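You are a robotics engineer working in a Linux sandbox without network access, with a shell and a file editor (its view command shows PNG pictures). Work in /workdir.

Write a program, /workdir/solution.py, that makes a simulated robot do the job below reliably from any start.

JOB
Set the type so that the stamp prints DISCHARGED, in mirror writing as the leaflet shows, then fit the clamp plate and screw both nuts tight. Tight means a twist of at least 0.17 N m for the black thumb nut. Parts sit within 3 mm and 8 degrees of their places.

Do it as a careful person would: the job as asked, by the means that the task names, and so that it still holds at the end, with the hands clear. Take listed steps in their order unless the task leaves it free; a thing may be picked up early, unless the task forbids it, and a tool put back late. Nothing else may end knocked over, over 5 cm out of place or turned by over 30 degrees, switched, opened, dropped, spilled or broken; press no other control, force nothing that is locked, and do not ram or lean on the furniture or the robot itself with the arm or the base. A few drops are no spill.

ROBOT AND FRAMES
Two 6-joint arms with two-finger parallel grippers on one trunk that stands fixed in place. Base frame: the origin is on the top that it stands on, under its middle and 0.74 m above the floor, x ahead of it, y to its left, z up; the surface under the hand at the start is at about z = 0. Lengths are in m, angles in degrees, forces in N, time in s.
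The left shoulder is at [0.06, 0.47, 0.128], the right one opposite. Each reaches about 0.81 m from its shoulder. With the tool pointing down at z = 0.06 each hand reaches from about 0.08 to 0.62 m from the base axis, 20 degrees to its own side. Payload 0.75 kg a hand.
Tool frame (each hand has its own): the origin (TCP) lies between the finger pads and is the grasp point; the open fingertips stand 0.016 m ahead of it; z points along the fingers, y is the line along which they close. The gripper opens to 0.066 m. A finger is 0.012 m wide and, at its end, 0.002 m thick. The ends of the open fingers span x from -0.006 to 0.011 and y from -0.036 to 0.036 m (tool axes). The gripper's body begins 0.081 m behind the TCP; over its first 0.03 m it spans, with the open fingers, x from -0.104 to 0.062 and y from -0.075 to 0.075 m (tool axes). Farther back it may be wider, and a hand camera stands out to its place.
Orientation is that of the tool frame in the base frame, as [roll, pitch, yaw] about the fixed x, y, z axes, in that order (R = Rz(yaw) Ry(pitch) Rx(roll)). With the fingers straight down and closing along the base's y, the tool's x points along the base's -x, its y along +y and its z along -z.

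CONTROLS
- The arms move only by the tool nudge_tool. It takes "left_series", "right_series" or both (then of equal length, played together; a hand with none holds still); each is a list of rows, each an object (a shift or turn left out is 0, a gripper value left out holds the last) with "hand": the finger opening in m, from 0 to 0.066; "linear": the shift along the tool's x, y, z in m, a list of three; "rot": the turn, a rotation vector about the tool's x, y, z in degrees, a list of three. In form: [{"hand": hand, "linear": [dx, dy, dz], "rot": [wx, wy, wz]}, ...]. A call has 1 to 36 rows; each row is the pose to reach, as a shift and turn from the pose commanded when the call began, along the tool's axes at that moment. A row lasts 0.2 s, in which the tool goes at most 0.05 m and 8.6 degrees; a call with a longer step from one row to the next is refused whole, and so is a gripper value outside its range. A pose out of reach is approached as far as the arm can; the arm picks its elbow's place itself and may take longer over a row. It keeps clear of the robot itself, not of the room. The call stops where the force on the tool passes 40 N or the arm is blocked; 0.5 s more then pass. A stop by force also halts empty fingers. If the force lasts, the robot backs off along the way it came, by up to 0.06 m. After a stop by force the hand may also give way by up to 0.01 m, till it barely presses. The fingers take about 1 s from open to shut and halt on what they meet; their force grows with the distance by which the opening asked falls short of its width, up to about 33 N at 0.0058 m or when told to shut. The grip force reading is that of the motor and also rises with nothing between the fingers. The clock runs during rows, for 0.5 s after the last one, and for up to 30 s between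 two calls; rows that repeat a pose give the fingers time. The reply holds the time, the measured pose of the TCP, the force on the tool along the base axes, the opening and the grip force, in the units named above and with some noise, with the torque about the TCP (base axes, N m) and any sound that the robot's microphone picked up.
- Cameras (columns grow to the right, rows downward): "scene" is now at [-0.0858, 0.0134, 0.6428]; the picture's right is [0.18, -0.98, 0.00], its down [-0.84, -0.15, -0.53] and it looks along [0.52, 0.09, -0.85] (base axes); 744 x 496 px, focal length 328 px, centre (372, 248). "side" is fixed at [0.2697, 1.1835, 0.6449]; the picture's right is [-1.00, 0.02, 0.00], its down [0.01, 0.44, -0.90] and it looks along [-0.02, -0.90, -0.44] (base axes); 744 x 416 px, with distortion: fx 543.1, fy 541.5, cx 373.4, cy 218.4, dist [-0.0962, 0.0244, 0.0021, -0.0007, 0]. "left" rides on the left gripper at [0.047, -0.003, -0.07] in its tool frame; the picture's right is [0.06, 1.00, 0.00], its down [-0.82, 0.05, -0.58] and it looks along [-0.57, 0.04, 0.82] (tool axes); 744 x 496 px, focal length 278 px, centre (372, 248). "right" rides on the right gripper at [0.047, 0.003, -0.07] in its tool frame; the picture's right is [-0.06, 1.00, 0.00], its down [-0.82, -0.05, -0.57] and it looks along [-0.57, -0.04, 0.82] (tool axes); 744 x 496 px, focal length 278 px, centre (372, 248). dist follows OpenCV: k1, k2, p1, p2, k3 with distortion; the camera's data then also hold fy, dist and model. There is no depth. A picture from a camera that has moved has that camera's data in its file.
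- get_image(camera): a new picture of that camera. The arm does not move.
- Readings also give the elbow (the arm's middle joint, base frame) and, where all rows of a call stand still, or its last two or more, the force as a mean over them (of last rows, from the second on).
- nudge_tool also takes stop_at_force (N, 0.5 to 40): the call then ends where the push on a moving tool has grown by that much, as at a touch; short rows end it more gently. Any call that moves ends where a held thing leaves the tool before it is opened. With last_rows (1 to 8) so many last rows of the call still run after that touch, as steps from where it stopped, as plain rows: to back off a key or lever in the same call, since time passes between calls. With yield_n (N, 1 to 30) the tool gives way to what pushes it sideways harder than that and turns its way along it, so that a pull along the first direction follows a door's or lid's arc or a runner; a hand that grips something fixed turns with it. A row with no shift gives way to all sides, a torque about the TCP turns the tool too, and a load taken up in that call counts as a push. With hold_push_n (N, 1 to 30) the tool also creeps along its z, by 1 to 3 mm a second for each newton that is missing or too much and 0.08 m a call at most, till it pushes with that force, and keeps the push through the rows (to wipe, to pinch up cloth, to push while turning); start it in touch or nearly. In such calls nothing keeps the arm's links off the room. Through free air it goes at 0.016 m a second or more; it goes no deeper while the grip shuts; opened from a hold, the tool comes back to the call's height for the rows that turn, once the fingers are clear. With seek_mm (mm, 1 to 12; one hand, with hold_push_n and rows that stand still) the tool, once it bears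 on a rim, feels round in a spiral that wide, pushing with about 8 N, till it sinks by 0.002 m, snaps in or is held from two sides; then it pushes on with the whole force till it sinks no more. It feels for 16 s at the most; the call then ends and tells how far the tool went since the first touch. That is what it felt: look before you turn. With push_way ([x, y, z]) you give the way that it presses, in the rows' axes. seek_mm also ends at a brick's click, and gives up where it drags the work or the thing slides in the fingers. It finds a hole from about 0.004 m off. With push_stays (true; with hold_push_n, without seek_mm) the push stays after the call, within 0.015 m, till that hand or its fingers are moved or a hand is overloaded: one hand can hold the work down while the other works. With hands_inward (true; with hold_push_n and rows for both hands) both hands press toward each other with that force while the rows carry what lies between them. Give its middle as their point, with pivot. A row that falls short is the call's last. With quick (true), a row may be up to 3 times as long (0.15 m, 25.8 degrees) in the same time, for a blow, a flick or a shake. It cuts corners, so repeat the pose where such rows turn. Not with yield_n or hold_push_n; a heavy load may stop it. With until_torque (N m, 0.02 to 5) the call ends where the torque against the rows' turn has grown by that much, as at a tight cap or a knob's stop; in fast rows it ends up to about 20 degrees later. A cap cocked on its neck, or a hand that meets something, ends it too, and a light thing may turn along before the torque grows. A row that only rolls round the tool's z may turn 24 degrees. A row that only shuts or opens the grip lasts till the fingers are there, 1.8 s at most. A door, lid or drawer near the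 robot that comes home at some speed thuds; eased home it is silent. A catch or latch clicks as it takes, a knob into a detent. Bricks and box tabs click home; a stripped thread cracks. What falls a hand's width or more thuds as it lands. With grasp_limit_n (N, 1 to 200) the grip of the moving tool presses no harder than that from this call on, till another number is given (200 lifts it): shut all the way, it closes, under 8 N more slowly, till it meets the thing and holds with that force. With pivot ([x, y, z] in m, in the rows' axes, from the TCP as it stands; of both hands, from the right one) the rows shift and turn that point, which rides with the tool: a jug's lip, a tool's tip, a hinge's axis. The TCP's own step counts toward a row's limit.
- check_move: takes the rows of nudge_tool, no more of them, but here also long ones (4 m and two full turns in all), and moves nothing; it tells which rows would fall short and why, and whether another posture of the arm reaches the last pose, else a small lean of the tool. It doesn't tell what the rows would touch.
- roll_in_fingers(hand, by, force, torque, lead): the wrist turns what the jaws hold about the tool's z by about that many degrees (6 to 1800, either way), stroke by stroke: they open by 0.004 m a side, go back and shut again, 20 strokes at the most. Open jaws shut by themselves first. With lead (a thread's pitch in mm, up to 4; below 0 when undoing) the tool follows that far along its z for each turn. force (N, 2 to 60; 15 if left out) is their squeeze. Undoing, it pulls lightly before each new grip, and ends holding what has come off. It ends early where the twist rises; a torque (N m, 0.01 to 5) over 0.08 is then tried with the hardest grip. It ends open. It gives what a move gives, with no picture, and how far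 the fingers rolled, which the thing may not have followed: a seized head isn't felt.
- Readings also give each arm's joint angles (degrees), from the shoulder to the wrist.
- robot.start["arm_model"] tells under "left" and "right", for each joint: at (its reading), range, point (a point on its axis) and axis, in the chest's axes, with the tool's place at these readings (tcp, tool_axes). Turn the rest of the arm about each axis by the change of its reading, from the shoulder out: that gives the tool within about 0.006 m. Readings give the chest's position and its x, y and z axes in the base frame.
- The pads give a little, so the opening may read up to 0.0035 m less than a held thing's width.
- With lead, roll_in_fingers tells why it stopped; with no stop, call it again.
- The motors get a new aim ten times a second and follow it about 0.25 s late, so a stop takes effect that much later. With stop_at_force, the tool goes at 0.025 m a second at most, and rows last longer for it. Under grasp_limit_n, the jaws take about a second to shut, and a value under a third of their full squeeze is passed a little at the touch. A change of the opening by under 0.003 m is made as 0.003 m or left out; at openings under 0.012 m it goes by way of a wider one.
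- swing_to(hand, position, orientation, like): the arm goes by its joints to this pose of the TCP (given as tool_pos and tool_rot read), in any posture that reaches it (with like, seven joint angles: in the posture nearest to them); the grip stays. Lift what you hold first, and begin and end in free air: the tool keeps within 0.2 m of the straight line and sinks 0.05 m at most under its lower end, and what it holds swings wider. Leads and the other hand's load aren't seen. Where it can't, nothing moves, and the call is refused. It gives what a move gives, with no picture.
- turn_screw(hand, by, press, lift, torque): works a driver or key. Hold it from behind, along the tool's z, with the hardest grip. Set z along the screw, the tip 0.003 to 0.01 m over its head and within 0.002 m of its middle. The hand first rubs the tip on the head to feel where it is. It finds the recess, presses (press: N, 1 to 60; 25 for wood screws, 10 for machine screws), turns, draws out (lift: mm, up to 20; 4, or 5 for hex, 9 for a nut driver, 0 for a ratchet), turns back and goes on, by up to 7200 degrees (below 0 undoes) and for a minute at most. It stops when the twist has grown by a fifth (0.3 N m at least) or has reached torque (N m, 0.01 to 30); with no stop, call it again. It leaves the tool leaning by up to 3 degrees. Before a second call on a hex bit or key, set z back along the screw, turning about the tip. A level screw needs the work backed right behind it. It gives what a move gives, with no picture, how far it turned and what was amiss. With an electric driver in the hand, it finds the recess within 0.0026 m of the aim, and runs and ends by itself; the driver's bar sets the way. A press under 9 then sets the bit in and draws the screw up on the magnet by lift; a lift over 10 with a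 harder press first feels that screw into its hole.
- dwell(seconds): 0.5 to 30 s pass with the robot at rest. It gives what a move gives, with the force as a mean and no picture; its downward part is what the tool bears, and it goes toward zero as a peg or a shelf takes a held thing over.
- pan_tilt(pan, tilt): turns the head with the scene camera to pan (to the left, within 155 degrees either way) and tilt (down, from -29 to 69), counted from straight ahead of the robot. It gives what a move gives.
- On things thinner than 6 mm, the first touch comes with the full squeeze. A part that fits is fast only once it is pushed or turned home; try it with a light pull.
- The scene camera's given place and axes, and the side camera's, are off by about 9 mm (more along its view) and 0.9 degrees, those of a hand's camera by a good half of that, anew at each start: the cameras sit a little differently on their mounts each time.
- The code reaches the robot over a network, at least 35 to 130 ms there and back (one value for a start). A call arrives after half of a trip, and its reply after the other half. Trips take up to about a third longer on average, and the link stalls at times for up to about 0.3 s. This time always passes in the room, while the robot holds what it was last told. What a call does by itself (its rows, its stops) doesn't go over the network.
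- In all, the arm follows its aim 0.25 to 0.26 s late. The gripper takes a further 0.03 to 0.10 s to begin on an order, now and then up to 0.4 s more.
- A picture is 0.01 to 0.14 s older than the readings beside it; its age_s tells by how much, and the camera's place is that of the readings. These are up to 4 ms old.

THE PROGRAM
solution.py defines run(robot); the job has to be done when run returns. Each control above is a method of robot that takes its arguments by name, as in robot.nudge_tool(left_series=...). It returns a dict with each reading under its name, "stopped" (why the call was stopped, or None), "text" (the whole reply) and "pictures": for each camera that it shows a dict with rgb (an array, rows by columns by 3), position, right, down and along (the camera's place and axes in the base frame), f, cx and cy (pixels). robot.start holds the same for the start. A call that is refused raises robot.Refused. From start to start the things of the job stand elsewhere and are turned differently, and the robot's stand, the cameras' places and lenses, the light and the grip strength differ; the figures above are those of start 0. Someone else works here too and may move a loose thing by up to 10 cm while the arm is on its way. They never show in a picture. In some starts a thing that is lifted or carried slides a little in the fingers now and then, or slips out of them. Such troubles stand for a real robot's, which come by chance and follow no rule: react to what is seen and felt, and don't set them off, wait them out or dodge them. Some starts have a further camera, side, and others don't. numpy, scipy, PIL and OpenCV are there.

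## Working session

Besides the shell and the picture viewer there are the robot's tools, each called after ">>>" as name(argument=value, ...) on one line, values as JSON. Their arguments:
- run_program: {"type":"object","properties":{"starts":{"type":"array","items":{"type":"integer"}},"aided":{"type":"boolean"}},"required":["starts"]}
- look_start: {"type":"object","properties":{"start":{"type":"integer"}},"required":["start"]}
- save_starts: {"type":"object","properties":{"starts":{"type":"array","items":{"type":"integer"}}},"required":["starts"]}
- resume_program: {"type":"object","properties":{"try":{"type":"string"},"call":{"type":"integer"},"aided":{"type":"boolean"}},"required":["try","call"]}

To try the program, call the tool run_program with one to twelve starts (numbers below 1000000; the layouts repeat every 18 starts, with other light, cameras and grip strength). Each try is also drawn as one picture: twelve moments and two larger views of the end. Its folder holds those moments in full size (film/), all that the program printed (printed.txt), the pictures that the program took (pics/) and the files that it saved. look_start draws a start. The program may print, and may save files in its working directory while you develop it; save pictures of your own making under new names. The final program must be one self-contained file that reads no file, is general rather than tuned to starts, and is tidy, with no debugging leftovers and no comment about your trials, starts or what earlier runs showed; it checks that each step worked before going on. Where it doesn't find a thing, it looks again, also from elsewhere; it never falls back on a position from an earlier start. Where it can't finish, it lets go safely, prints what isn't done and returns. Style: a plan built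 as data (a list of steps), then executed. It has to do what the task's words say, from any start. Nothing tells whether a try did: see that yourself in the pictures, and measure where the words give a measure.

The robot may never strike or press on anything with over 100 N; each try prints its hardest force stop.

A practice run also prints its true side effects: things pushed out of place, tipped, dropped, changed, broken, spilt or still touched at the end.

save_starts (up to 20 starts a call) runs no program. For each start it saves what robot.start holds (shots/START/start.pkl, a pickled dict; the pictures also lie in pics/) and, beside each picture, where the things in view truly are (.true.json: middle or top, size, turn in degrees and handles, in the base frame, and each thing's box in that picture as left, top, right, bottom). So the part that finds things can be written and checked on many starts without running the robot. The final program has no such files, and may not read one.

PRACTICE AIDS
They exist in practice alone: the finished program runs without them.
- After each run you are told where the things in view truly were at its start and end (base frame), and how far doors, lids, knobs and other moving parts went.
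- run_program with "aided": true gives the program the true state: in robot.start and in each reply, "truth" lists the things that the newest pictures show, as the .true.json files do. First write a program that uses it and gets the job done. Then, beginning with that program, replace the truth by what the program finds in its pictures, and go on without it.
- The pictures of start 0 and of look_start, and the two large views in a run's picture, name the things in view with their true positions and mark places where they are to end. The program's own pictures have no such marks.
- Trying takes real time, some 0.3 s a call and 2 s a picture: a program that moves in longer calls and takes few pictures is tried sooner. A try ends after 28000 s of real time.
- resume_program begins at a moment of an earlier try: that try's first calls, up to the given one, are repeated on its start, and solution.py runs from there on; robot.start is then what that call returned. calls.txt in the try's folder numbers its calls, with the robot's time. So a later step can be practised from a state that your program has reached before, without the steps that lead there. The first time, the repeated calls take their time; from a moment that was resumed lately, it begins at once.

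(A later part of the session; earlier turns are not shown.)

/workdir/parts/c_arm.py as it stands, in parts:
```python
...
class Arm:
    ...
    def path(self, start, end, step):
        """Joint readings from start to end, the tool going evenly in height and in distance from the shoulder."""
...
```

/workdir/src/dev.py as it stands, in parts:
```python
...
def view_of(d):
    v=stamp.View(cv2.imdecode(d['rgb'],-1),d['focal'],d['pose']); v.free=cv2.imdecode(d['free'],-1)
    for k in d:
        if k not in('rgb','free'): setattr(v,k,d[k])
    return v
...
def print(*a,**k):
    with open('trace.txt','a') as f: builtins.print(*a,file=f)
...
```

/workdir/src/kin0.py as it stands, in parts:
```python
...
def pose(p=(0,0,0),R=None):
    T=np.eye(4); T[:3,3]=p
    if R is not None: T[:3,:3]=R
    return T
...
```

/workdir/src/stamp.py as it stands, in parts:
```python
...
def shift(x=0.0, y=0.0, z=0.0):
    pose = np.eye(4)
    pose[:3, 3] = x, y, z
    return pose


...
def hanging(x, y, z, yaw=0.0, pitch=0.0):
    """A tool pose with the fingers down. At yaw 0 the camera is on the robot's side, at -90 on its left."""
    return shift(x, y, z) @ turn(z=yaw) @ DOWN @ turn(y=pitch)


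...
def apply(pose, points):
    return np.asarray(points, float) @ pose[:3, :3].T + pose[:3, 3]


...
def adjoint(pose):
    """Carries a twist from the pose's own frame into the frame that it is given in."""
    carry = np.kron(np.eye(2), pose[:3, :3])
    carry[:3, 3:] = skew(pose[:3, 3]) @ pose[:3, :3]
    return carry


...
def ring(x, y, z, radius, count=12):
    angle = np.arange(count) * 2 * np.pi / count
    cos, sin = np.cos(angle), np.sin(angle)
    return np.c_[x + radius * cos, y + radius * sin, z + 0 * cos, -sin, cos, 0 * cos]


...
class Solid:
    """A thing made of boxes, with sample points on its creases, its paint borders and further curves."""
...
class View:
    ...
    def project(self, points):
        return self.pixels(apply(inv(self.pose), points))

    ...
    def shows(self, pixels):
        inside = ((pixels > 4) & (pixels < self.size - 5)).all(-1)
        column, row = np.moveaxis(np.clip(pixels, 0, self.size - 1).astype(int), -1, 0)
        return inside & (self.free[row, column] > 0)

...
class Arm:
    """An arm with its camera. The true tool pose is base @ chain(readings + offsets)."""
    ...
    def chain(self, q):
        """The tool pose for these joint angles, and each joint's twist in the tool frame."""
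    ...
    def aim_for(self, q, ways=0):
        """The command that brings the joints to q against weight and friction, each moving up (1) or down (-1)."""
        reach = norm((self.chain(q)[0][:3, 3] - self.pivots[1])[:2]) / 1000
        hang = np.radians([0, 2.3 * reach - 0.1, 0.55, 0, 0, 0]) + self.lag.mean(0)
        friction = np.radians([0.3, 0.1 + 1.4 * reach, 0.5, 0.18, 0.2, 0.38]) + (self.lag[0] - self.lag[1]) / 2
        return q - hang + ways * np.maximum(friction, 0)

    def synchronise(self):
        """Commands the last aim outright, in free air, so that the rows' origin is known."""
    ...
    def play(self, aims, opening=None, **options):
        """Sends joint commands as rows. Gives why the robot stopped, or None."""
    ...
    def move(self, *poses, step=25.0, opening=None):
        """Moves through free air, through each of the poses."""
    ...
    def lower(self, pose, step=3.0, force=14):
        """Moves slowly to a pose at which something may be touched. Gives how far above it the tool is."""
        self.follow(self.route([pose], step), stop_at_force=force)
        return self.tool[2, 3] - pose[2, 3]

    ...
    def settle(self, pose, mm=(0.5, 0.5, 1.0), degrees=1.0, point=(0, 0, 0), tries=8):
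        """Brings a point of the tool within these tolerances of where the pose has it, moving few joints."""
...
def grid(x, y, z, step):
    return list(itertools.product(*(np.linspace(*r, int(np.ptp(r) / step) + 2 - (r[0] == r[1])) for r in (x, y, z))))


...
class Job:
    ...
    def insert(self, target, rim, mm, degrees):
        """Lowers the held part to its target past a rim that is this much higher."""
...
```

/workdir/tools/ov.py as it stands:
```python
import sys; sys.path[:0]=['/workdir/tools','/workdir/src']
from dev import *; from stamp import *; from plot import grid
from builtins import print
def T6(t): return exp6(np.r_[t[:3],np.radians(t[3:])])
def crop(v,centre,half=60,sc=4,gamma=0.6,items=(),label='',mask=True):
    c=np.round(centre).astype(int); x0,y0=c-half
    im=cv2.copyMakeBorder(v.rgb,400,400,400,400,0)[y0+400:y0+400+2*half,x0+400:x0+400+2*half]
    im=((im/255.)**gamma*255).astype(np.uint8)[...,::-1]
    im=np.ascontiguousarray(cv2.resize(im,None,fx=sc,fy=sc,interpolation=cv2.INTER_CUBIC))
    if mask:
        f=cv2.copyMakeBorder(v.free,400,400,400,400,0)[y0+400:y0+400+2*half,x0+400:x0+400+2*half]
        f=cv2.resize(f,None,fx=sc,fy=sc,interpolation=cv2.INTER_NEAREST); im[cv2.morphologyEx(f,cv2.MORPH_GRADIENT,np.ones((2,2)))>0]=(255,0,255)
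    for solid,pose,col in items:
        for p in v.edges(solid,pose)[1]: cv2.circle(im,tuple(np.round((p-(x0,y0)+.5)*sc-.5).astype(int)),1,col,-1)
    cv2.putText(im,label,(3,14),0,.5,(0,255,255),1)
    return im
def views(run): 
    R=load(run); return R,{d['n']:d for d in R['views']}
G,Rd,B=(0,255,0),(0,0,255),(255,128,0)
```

```bash
cd /workdir
python - <<'E'
import sys; sys.path.insert(0,'tools')
from ov import *
c=[]
for run in ('014_start2','014_start3'):
  R,D=views(run)
  for n,d in D.items():
    if n>130: continue
    v=view_of(d)
    for s in (1,-1):
        p=np.array([0,s*98,90.]); e=v.pose[:3,3]-p; px=v.project(p+np.array([[0,0,8],[0,0,-8],[5,5,0],[-5,-5,0]]))
        if v.shows(px).all() and apply(inv(v.pose),p)[2]>0: c.append((norm(px[0]-px[1]),run,n,s,v))
c.sort(key=lambda t:-t[0]); ims=[]
for l,run,n,s,v in c[:3]+c[6:9]:
    S=Solid([],[ring(0,s*98,95,2),ring(0,s*98,92.3,3)])
    ims.append(crop(v,v.project(np.array([0,s*98,90.])),25,8,gamma=.8,items=[(S,np.eye(4),G)],mask=False,label=str(n)))
cv2.imwrite('v/a.png',grid(ims,3))
R,D=views('017_start2')
for n in (493,507,518):
    v=view_of(D[n]); print(n,[ (t['centre'],t['yaw'],t['tilt'],t['foot_top_z']) for t in v.truth if 'plate' in t['name']])
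for n,name,kw,r in R['log']:
    if 501<=n<=504 or 521<=n<=524: print(n,r['left_tool_pos'],r['left_tool_rot'],r['left_wrist_force'],r['left_moment'],r['stopped'])
E
```

```text
493 [([0.185, 0.025, 0.107], -90.0, 1, [0.103, 0.11])]
507 [([0.185, 0.023, 0.11], -90.0, 1, [0.106, 0.114])]
518 [([0.185, 0.026, 0.108], -90.0, 0, [0.105, 0.111])]
501 [0.1834, 0.044, 0.1205] [-177.9, 0.2, 92.1] [0.0, -0.7, -3.3] [0.04, 0.01, 0.01] None
502 [0.1839, 0.0434, 0.1148] [-178.1, 0.7, 92.1] [0.7, 0.1, -0.8] [0.04, 0.0, -0.01] None
503 [0.1837, 0.0447, 0.1107] [-178.2, 0.6, 92.1] [-0.3, 0.0, -2.0] [-0.08, -0.01, 0.1] stopped in row 8 (left hand): the force on the tool changed by as much as was asked; the commanded pose now lies on the row's line, as far along as the tool got
504 [0.1826, 0.0433, 0.1233] [-177.7, 0.1, 92.6] [-0.3, 1.8, -3.4] [0.0, -0.03, -0.01] None
521 [0.1833, 0.0441, 0.1214] [-178.0, 1.7, 92.0] [0.5, -2.3, -2.2] [0.09, 0.02, 0.03] None
522 [0.1844, 0.044, 0.1153] [-178.3, 1.6, 92.0] [-0.4, -0.3, -1.2] [0.03, 0.02, -0.03] None
523 [0.1841, 0.0435, 0.0983] [-178.3, 1.7, 92.0] [-0.3, 0.0, 0.9] [0.02, 0.05, 0.0] None
524 [0.1844, 0.0438, 0.0983] [-178.6, 1.6, 92.0] [-0.1, -0.8, 0.9] [-0.05, 0.03, -0.04] None
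```

View /workdir/v/a.png

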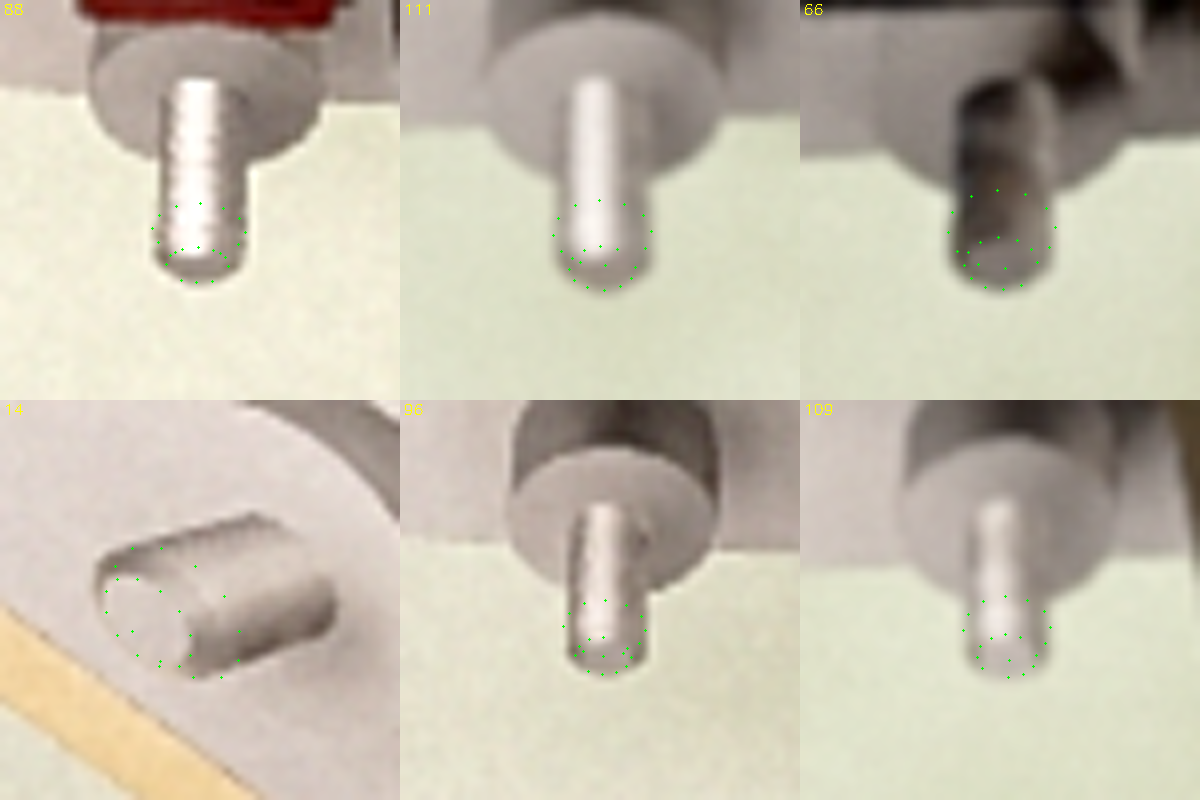

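```bash
cd /workdir && cat > solution.py <<'E'
import sys; sys.path.insert(0,'/workdir/src')
from stamp import *
np.set_printoptions(precision=2,suppress=True,linewidth=190)
def run(robot):
    rng=np.random.default_rng(0)
    r=Arm(robot,'right'); r.synchronise(); r.move(hanging(300,-470,280))
    a=Arm(robot,'left'); a.synchronise()
    res={}
    for k in range(40):
        m='ABCD'[k%4]
        if m=='A': P=hanging(rng.uniform(190,300),rng.uniform(0,130),150,-90)
        a.move(shift(z=15)@P); a.synchronise(); a.move(shift(z=1.5)@P,step=5)
        n0=a.reply['t']; ok=a.settle(P,(0.35,0.45,1.2),1.0,point=(0,0,33)); n=a.reply['t']-n0
        T0=a.tool; tip0=apply(T0,(0,0,33)); q0=a.q
        if m=='A': a.lower(shift(z=-7)@P,step=2)
        if m=='B': a.lower(shift(z=-7)@T0,step=2)
        if m in 'CD':
            J=adjoint(T0)@a.chain(a.q)[1]; v=J[:3,1]+np.cross(J[3:,1],tip0); d=-7/v[2]
            aims=[a.aim_for(q0+np.eye(6)[1]*d*s,np.eye(6)[1]*np.sign(d)) for s in (.25,.5,.75,1)]
            if m=='D':
                for x in aims: x[[0,2,3,4,5]]=a.aim[[0,2,3,4,5]]
            a.play(aims,stop_at_force=14)
        e=apply(a.tool,(0,0,33))-tip0+(0,0,7); u=(tip0-a.shoulder)[:2]; u/=norm(u)
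        res.setdefault(m,[]).append([e[:2]@u,e[0]*u[1]-e[1]*u[0],e[2],n,*np.degrees(a.q-q0)])
    for m,v in res.items(): v=np.array(v); print(m,v.mean(0),v.std(0))
E
```

```text
(no output)
```

>>> run_program(starts=[9], aided=true)

```text
start 9: the program ran to its end; ended at 342 s after 326 calls; force stops 0; side effects: none; picture: runs/018_start9/film.png
truly, at the start (base frame, m): letter d slug middle [0.274, -0.197, 0.025], turned -101.0 degrees; letter i slug middle [0.107, 0.289, 0.025], turned 129.0 degrees; letter s slug middle [0.188, -0.242, 0.025], turned -45.0 degrees; letter c slug middle [0.308, 0.354, 0.025], turned 2.0 degrees; letter h slug middle [0.255, 0.111, 0.025], turned -170.0 degrees; letter a slug middle [0.166, -0.199, 0.025], turned 60.0 degrees; letter r slug middle [0.284, 0.306, 0.025], turned 19.0 degrees; letter g slug middle [0.141, -0.06, 0.025], turned -172.0 degrees; letter e slug middle [0.19, 0.273, 0.025], turned 47.0 degrees; letter d slug middle [0.274, -0.237, 0.025], turned 0.0 degrees; brass clamp plate middle [0.295, 0.025, 0.021], turned -90.0 degrees; black thumb nut middle [0.232, 0.242, 0.016], turned 161.0 degrees; black thumb nut middle [0.312, -0.119, 0.016], turned -24.0 degrees; letter n slug middle [0.23, -0.155, 0.025], turned -90.0 degrees; stamp holder middle [0.185, 0.025, 0.053], turned -90.0 degrees; stamp leaflet middle [0.445, 0.025, 0.133], turned -90.0 degrees
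truly, at the end (base frame, m): letter d slug middle [0.274, -0.197, 0.025], turned -101.0 degrees; letter i slug middle [0.107, 0.289, 0.025], turned 129.0 degrees; letter s slug middle [0.188, -0.242, 0.025], turned -45.0 degrees; letter c slug middle [0.308, 0.354, 0.025], turned 2.0 degrees; letter h slug middle [0.255, 0.111, 0.025], turned -170.0 degrees; letter a slug middle [0.166, -0.199, 0.025], turned 60.0 degrees; letter r slug middle [0.284, 0.306, 0.025], turned 19.0 degrees; letter g slug middle [0.141, -0.06, 0.025], turned -172.0 degrees; letter e slug middle [0.19, 0.273, 0.025], turned 47.0 degrees; letter d slug middle [0.274, -0.237, 0.025], turned 0.0 degrees; brass clamp plate middle [0.295, 0.025, 0.021], turned -90.0 degrees; black thumb nut middle [0.232, 0.242, 0.016], turned 161.0 degrees; black thumb nut middle [0.312, -0.119, 0.016], turned -24.0 degrees; stamp holder middle [0.185, 0.025, 0.053], turned -90.0 degrees; stamp board middle [0.205, 0.025, 0.032], turned -90.0 degrees; letter t slug middle [0.13, 0.205, 0.025], turned -90.0 degrees
A [ 0.07  0.02  0.25  3.95 -0.    0.08  1.18  0.01 -1.37 -0.01] [1.04 0.63 1.07 3.04 0.03 0.18 0.33 0.13 0.33 0.06]
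B [ 0.2   0.05 -0.13  2.79  0.    0.2   1.07  0.   -1.27  0.02] [0.35 0.18 0.7  1.82 0.03 0.12 0.22 0.06 0.17 0.07]
C [-0.33  0.02 -0.2   4.91  0.01  0.85  0.09 -0.02 -0.06  0.  ] [0.58 0.35 0.56 2.91 0.03 0.18 0.2  0.07 0.19 0.06]
D [ 0.25 -0.   -0.09  4.05  0.    0.85  0.04 -0.01 -0.17 -0.03] [1.07 0.27 0.93 3.35 0.02 0.12 0.11 0.08 0.27 0.13]
```

```bash
cd /workdir && wc -l parts/*.py src/dev.py tools/*.py && cat parts/a_geometry.py parts/c_arm.py
```

```text
   97 parts/a_geometry.py
  261 parts/b_vision.py
  354 parts/c_arm.py
  283 parts/d_find.py
  102 parts/e_grips.py
  409 parts/f_job.py
   34 parts/g_run.py
  126 src/dev.py
    4 tools/build.py
    6 tools/ed.py
   17 tools/mont.py
   19 tools/ov.py
   23 tools/plot.py
 1735 total
"""Sets the stamp's type to DISCHARGED, fits the clamp plate and screws both nuts tight.

Lengths are in mm. Poses are 4 x 4 matrices in the board frame: its origin lies on the table under the
middle of the holder, x points to the leaflet, y along the holder to the robot's left, z up.
The arms' readings are some degrees off, so each arm first calibrates itself against the board's edges
with its own camera. Every loose part is then found, taken and placed by what the hand cameras show.
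"""
import copy
import itertools

import cv2
import numpy as np
from numpy.linalg import inv, norm
from scipy.spatial.transform import Rotation

WORD = "DISCHARGED"
SIDES = ("left", "right")

BOARD_TOP = 10.0
BOARD_X, BOARD_Y = (-115.0, 155.0), 330.0
POCKETS = [(x, s * y) for x in (45, -55) for y in (180, 235, 290) for s in (1, -1)]
SLOT_PITCH, SLOT_FLOOR, SLOT_RIM = 13.48, 72.0, 80.2
STUD_Y, COLLAR_TOP, STUD_TOP = 98.0, 81.2, 95.0
FINGER_TIP = 15.25
DOWN = np.diag([-1.0, 1.0, -1.0, 1.0])


class Failed(Exception):
    """A step, or one attempt at it, did not work."""


# ---------------------------------------------------------------- poses

def shift(x=0.0, y=0.0, z=0.0):
    pose = np.eye(4)
    pose[:3, 3] = x, y, z
    return pose


def exp6(twist):
    """The pose for a shift and a rotation vector."""
    pose = shift(*twist[:3])
    pose[:3, :3] = cv2.Rodrigues(np.array(twist[3:], float))[0]
    return pose


def log6(pose):
    return np.r_[pose[:3, 3], Rotation.from_matrix(pose[:3, :3]).as_rotvec()]


def turn(x=0.0, y=0.0, z=0.0):
    """The pose for a rotation vector in degrees."""
    return exp6(np.radians([0, 0, 0, x, y, z]))


def hanging(x, y, z, yaw=0.0, pitch=0.0):
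    """A tool pose with the fingers down. At yaw 0 the camera is on the robot's side, at -90 on its left."""
    return shift(x, y, z) @ turn(z=yaw) @ DOWN @ turn(y=pitch)


def frame(origin, axes):
    pose = shift(*origin)
    pose[:3, :3] = Rotation.from_matrix(np.transpose(axes)).as_matrix()
    return pose


def apply(pose, points):
    return np.asarray(points, float) @ pose[:3, :3].T + pose[:3, 3]


def skew(v):
    return np.array([[0, -v[2], v[1]], [v[2], 0, -v[0]], [-v[1], v[0], 0]])


def adjoint(pose):
    """Carries a twist from the pose's own frame into the frame that it is given in."""
    carry = np.kron(np.eye(2), pose[:3, :3])
    carry[:3, 3:] = skew(pose[:3, 3]) @ pose[:3, :3]
    return carry


def spread(mm, degrees):
    """A covariance of twists from standard deviations, one for all three axes or one for each."""
    return np.diag(np.r_[np.ones(3) * mm, np.ones(3) * np.radians(degrees)] ** 2)


def heading(pose, axis=0):
    return np.degrees(np.arctan2(pose[1, axis], pose[0, axis]))


def lean(pose):
    """The angle in degrees between the pose's z and the vertical."""
    return np.degrees(np.arccos(np.clip(pose[2, 2], -1, 1)))


def wrap(degrees, period=360):
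    return (degrees + period / 2) % period - period / 2


# ---------------------------------------------------------------- one arm

JOINTS = [0, 1, 3, 4, 5, 6]
CAMERA_NOISE = spread((0.4, 0.4, 0.6), (0.2, 0.2, 0.12))
JOINT_NOISE = np.radians([0.12, 0.2, 0.2, 0.15, 0.15, 0.2])
TRAVEL_Z = 150.0


class Arm:
    """An arm with its camera. The true tool pose is base @ chain(readings + offsets)."""

    def __init__(self, robot, side):
        self.robot, self.side = robot, side
        model, chest = robot.start["arm_model"][side], np.array(robot.start["chest position"])
        self.rest = np.radians(model["at"])[JOINTS]
        self.limits = np.radians(model["range"])[JOINTS].T
        self.pivots = 1000 * (np.array(model["point"])[JOINTS] + chest)
        self.axes = np.array([axis / norm(axis) for axis in np.array(model["axis"])[JOINTS]])
        self.rest_pose = frame(1000 * (model["tcp"] + chest), model["tool_axes"])
        self.base, self.offsets = np.eye(4), np.zeros(6)
        self.read(robot.start)
        picture = robot.start["pictures"][side]
        camera = frame(1000 * np.array(picture["position"]), [picture[k] for k in ("right", "down", "along")])
        self.mount = inv(self.chain(self.q)[0]) @ camera
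        self.mount_prior = self.mount, inv(spread(6, 0.7))
        self.base_prior = self.base
        self.sightings, self.finger_sightings = [], []
        self.lag = np.zeros((2, 6))
        self.lose_command()

    # kinematics

    def chain(self, q):
        """The tool pose for these joint angles, and each joint's twist in the tool frame."""
        pose, twists = np.eye(4), []
        for axis, pivot, angle in zip(self.axes, self.pivots, q - self.rest):
            direction = pose[:3, :3] @ axis
            twists.append(np.r_[skew(apply(pose, pivot)) @ direction, direction])
            joint = exp6(np.r_[0, 0, 0, axis * angle])
            joint[:3, 3] = pivot - joint[:3, :3] @ pivot
            pose = pose @ joint
        pose = pose @ self.rest_pose
        return pose, adjoint(inv(pose)) @ np.transpose(twists)

    def unchain(self, pose, q):
        """The joint angles near q for a tool pose, or None."""
        for _ in range(25):
            reached, jacobian = self.chain(q)
            step = np.linalg.lstsq(jacobian, log6(inv(reached) @ pose), rcond=None)[0]
            q = q + step * min(1.0, 0.4 / (abs(step).max() + 1e-12))
            if abs(step).max() < 1e-5:
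                return q
        return None

    def tool_at(self, q):
        return self.base @ self.chain(q + self.offsets)[0]

    @property
    def tool(self):
        return self.tool_at(self.q)

    @property
    def shoulder(self):
        return apply(self.base, self.pivots[1])

    def solve(self, pose, margin=4.0):
        """The joint readings for a tool pose with the elbow up and well bent, or None."""
        local = inv(self.base) @ pose
        way = local[:3, 3] - 200 * local[:3, 2] - self.pivots[1]
        if norm(way) > 590:
            return None
        seed = np.array([np.arctan2(way[1], way[0]) * self.axes[0, 2], 0.3, 1.4, 0, 1.3, 0])
        seed[5] = log6(inv(self.chain(seed)[0]) @ local)[5] * self.chain(seed)[1][5, 5]
        q = self.unchain(local, seed)
        if q is None:
            return None
        q = wrap(q - self.offsets, 2 * np.pi)
        inside = (q > self.limits[0] + np.radians(margin)) & (q < self.limits[1] - np.radians(margin))
        return q if inside.all() and abs(q[3]) < 1.9 and q[4] > 0.2 else None

    # moving

    def read(self, reply):
        def reading(name):
            return np.array(reply[f"{self.side}_{name}"], float)

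        pose = shift(*1000 * reading("tool_pos"))
        pose[:3, :3] = Rotation.from_euler("xyz", reading("tool_rot"), degrees=True).as_matrix()
        angles = np.radians(reading("joint angles"))[JOINTS]
        finer = self.unchain(pose, angles)
        self.q = finer if finer is not None and abs(finer - angles).max() < 0.01 else angles
        self.opening = 1000 * float(reading("gripper_width"))
        self.force = self.base[:3, :3] @ reading("wrist_force")
        self.reply = reply
        return reply

    def aim_for(self, q, ways=0):
        """The command that brings the joints to q against weight and friction, each moving up (1) or down (-1)."""
        reach = norm((self.chain(q)[0][:3, 3] - self.pivots[1])[:2]) / 1000
        hang = np.radians([0, 2.3 * reach - 0.1, 0.55, 0, 0, 0]) + self.lag.mean(0)
        friction = np.radians([0.3, 0.1 + 1.4 * reach, 0.5, 0.18, 0.2, 0.38]) + (self.lag[0] - self.lag[1]) / 2
        return q - hang + ways * np.maximum(friction, 0)

    def synchronise(self):
        """Commands the last aim outright, in free air, so that the rows' origin is known."""
        orientation = Rotation.from_matrix(self.command[:3, :3]).as_euler("xyz", degrees=True)
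        try:
            self.read(self.robot.swing_to(hand=self.side, position=(self.command[:3, 3] / 1000).tolist(),
                                          orientation=orientation.tolist(),
                                          like=np.insert(np.degrees(self.aim), 2, 0).tolist()))
            self.adrift = False
        except self.robot.Refused:
            pass

    def lose_command(self):
        """Guesses the commanded pose after a call in which the robot chose it."""
        self.aim = np.clip(self.aim_for(self.q), self.limits[0] + 0.01, self.limits[1] - 0.01)
        self.command, self.adrift = self.chain(self.aim)[0], True

    def rows(self, aims):
        rows, last = [], np.zeros(3)
        for aim in aims:
            step = log6(inv(self.command) @ self.chain(aim)[0])
            other_way = step[3:] * (1 - 2 * np.pi / (norm(step[3:]) + 1e-9))
            last = min(step[3:], other_way, key=lambda rotation: norm(rotation - last))
            rows.append({"linear": (step[:3] / 1000).tolist(), "rot": np.degrees(last).tolist()})
        return rows

    def play(self, aims, opening=None, **options):
        """Sends joint commands as rows. Gives why the robot stopped, or None."""
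        for first in range(0, len(aims), 36):
            rows = self.rows(aims[first:first + 36])
            if opening is not None:
                rows[0]["hand"] = float(np.clip(opening, 0, 66)) / 1000
            stopped = self.read(self.robot.nudge_tool(**{f"{self.side}_series": rows}, **options))["stopped"]
            self.aim = aims[first:first + 36][-1]
            self.command = self.chain(self.aim)[0]
            if stopped or "hold_push_n" in options:
                self.lose_command()
                return stopped
        return None

    def path(self, start, end, step):
        """Joint readings from start to end, the tool going evenly in height and in distance from the shoulder."""
        first, last = self.tool_at(start), self.tool_at(end)
        ends = np.array([first[:3, 3], last[:3, 3]]) - self.shoulder
        radii = norm(ends[:, :2], axis=1)
        bearings = np.unwrap(np.arctan2(ends[:, 1], ends[:, 0]))
        length = norm([np.diff(radii), np.diff(ends[:, 2]), np.diff(bearings) * radii.max()])
        rotation = log6(inv(first) @ last) * (0, 0, 0, 1, 1, 1)
        direct = norm(rotation) < 1.4 and abs(end - start)[5] < 2.6
        swing = norm(rotation) if direct else abs(end - start)[[0, 3, 5]].sum()
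        count = int(max(length / step, swing / np.radians(min(step, 6)))) + 1
        readings = [start]
        for share in np.arange(1, count + 1) / count:
            q = start + (end - start) * share
            radius, bearing, height = (np.interp(share, (0, 1), v) for v in (radii, bearings, ends[:, 2]))
            pose = first @ exp6(rotation * share) if direct else self.tool_at(q)
            pose[:3, 3] = self.shoulder + (radius * np.cos(bearing), radius * np.sin(bearing), height)
            exact = self.unchain(inv(self.base) @ pose, readings[-1] + self.offsets)
            readings.append(q if exact is None else exact - self.offsets)
        return readings[1:]

    def follow(self, readings, opening=None, **options):
        """Leads the joints through these readings, each commanded ahead by its friction."""
        aims = [self.aim_for(q, np.clip((q - before) * len(readings) / np.radians(0.08), -1, 1))
                for before, q in zip([self.q] + readings, readings)]
        if opening is not None:
            aims += aims[-1:] * (2 + int(abs(opening - self.opening) / 12) - len(aims))
        return self.play(aims, opening, **options)

    def route(self, poses, step):
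        readings = [self.q]
        for pose in poses:
            q = self.solve(pose, margin=0.5)
            if q is None:
                raise Failed(f"a pose is out of the {self.side} arm's reach")
            readings += self.path(readings[-1], q, step)
        return readings[1:]

    def move(self, *poses, step=25.0, opening=None):
        """Moves through free air, through each of the poses."""
        readings = [self.q] + self.route(poses, step)
        stopped = self.follow(readings[1:], opening)
        if stopped or norm(self.tool[:3, 3] - poses[-1][:3, 3]) > 20:
            self.lose_command()
            raise Failed(f"the {self.side} arm did not get through: {stopped}")
        if self.adrift:
            self.synchronise()
        else:
            self.learn_lag(readings[-1], readings[-1] - readings[-2], 0.15)

    def learn_lag(self, goal, change, rate):
        """Follows load and friction by where the joints came to rest, on their way down and on their way up."""
        share = np.array([change < 0, change > 0]) + 0.4 * np.array([change > 0, change < 0])
        self.lag += rate * share * (abs(change) > 2e-4) * np.clip(self.q - goal, -0.02, 0.02)

    def lower(self, pose, step=3.0, force=14):
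        """Moves slowly to a pose at which something may be touched. Gives how far above it the tool is."""
        self.follow(self.route([pose], step), stop_at_force=force)
        return self.tool[2, 3] - pose[2, 3]

    def touch(self, pose):
        """Lowers the tool till what it holds bears on something, at about this pose."""
        for depth in (1, 2.5, 4, 5.5, 7):
            if self.lower(shift(z=-depth) @ pose, step=2, force=10) > 1.5 or self.adrift or self.force[2] > 4.5:
                break
        return self.tool[2, 3] - pose[2, 3]

    def seek(self, width, push):
        """Feels round in a spiral, pushing down, till the held part sinks."""
        down = inv(self.base @ self.command)[:3, :3] @ (0, 0, -1)
        self.play([self.aim] * 3, hold_push_n=push, seek_mm=width, push_way=down.tolist())

    def over(self, pose):
        """A reachable pose above this one, high enough to pass over everything, with the tool hanging straighter."""
        tilt = np.cross(pose[:3, 2], (0, 0, -1))
        straighten = tilt / (norm(tilt) + 1e-9) * np.radians(180 - lean(pose))
        for share, roll in itertools.product((1, 0.7, 0.35, 0) if lean(pose) < 155 else (0, 1), (0, 12, -12, 30, -30)):
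            above = shift(*pose[:2, 3], max(pose[2, 3], TRAVEL_Z)) @ exp6(np.r_[0, 0, 0, straighten * share])
            above = above @ shift(*-pose[:3, 3]) @ pose @ turn(z=roll)
            if self.solve(above, margin=1) is not None:
                return above
        return None

    def vias(self, pose):
        """The poses by which the tool gets to this one."""
        here = self.tool
        if norm(log6(inv(here) @ pose) * (1, 1, 1, 100, 100, 100)) < 30:
            return [pose]
        overs = [self.over(end) for end in (here, pose)]
        return [above for above in overs if above is not None] + [pose]

    def travel(self, pose, opening=None):
        self.move(*self.vias(pose), opening=opening)

    def allows(self, *poses):
        """Whether the robot would go there by way of these poses without coming too near itself."""
        readings = self.route(self.vias(poses[0]) + list(poses[1:]), 40)
        rows = self.rows(readings[::-1 - len(readings) // 30][::-1])
        return "every row is in reach" in self.robot.check_move(**{f"{self.side}_series": rows})["text"]

    def settle(self, pose, mm=(0.5, 0.5, 1.0), degrees=1.0, point=(0, 0, 0), tries=8):
        """Brings a point of the tool within these tolerances of where the pose has it, moving few joints."""
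        weights = 1 / np.sqrt(np.diag(spread(mm, degrees)))
        goal = pose @ shift(*point)
        for attempt in range(tries + 1):
            error = weights * log6(inv(self.tool @ shift(*point)) @ goal)
            if abs(error).max() < 1 or attempt == tries:
                return abs(error).max() < 1
            jacobian = weights[:, None] * (adjoint(inv(shift(*point))) @ self.chain(self.q + self.offsets)[1])
            choices = []
            for moving in list(itertools.product((False, True), repeat=6))[1:]:
                part = jacobian * moving
                change = np.linalg.lstsq(part, error, rcond=1e-6)[0]
                choices.append((norm(error - part @ change) ** 2 + 0.2 * norm(part * JOINT_NOISE) ** 2, change))
            change = min(choices, key=lambda choice: choice[0])[1]
            wanted = self.q + change
            if self.play([self.aim_for(wanted, np.sign(np.round(change, 6)))] * 2):
                raise Failed(f"the {self.side} arm was stopped")
            self.learn_lag(wanted, change, 0.3)

    def grip(self, opening, **options):
        """Moves only the fingers."""
        self.play([self.aim] * 4, opening, **options)
        return self.opening

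    def twist(self, degrees, step, **options):
        """Rolls the tool about its z by its last joint alone. Gives why the robot stopped, or None."""
        change = np.eye(6)[5] * np.radians(degrees) * np.sign(self.chain(self.q)[1][5, 5])
        count = int(abs(degrees) / step) + 1
        return self.play([self.aim + change * k / count for k in range(1, count + 1)], **options)

    # looking

    def snap(self):
        picture = self.robot.get_image(camera=self.side)["pictures"][self.side]
        view = View(picture["rgb"], picture["f"], self.tool @ self.mount)
        view.q, view.opening = self.q, self.opening
        return view

    def place(self, view, parts=(), lost=False):
        """Masks the fingers and corrects the view's pose, and the calibration, by the board's edges."""
        tool = self.tool_at(view.q)
        view.pose = tool @ self.mount
        for s in (1, -1):
            view.cover(view.project(apply(tool, (FINGER_SHADE + np.array([0, view.opening / 2, 0])) * (1, s, 1))))
        carry = adjoint(view.pose)
        if lost:
            board, view.score, information = lock_board(view)
        else:
            jacobian = self.camera_jacobian(view.q)[1]
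            doubt = carry @ (jacobian @ self.covariance @ jacobian.T + CAMERA_NOISE) @ carry.T
            board, view.score, information = fit([(BOARD, view.without(parts))], np.eye(4), 2 * doubt,
                                                 WIDE if len(self.sightings) < 8 else NEAR)
        if view.score > 0.5:
            view.pose = inv(board) @ view.pose
            information = inv(inv(carry.T @ information @ carry + 1e-4 * np.eye(6)) + CAMERA_NOISE)
            self.sightings.append((view.q, view.pose, information))
            self.calibrate()
        view.tool = view.pose @ inv(self.mount)
        return view

    def camera_jacobian(self, q):
        """The camera's pose and its twists for changes of the base, the joint offsets and the mount."""
        pose, twists = self.chain(q + self.offsets)
        jacobian = np.c_[adjoint(inv(pose @ self.mount)), adjoint(inv(self.mount)) @ twists, np.eye(6)]
        return self.base @ pose @ self.mount, jacobian

    def calibrate(self):
        """Fits base, joint offsets and camera mount to all camera poses that were measured."""
        prior = np.zeros((18, 18))
        prior[:6, :6], prior[12:, 12:] = inv(spread((20, 20, 8), (0.7, 0.7, 1.5))), self.mount_prior[1]
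        prior[6:12, 6:12] = np.eye(6) / np.radians(2.5) ** 2
        for lenience in (1e6, 1e4, 400, 50, 12, 12) if len(self.sightings) < 10 else (12,):
            total = prior.copy()
            pull = prior @ np.r_[log6(inv(self.base) @ self.base_prior), -self.offsets,
                                 log6(inv(self.mount) @ self.mount_prior[0])]
            for q, camera, information in self.sightings[:30] + self.sightings[30:][-60:]:
                model, jacobian = self.camera_jacobian(q)
                miss = log6(inv(model) @ camera)
                weighted = jacobian.T @ information / (1 + miss @ information @ miss / lenience)
                total += weighted @ jacobian
                pull += weighted @ miss
            self.covariance = inv(total)
            change = self.covariance @ pull
            self.base, self.mount = self.base @ exp6(change[:6]), self.mount @ exp6(change[12:])
            self.offsets = self.offsets + change[6:12]

    def between_jaws(self, view):
        """The view in the tool frame, with all that lies between the jaws in sight."""
        inner = copy.copy(view)
        inner.pose, inner.free, inner.edge_maps = self.mount, view.free.copy(), {}
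        room = list(itertools.product((-14, 14), (-view.opening / 2 - 1.5, view.opening / 2 + 1.5), (-8, 40)))
        cv2.fillConvexPoly(inner.free, cv2.convexHull(inner.project(room).astype(np.int32)), 1)
        return inner

    def see_fingers(self, views):
        """Measures the camera's mount by the fingers' dark outline in pictures with one opening."""
        brightest = np.max([view.rgb for view in views], 0)
        outline = View(np.minimum(brightest.mean(2, keepdims=True), 130).repeat(3, 2), views[0].focal,
                       self.finger_sightings[0][1].pose if self.finger_sightings else self.mount)
        fingers = finger_solid(views[0].opening)
        self.finger_sightings.append((fingers, outline))
        guess = scan(fingers, outline, np.eye(4), shifts(*[np.arange(-16, 16.1, 1.3)] * 3))[1]
        carry = adjoint(outline.pose)
        tool, score, information = fit(self.finger_sightings, guess, carry @ spread(6, 0.7) @ carry.T,
                                       expected=np.eye(4))
        if score > 0.6:
            self.mount = inv(tool) @ outline.pose
            self.mount_prior = self.mount, carry.T @ information @ carry + inv(spread(6, 0.7))
        return score > 0.6
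```

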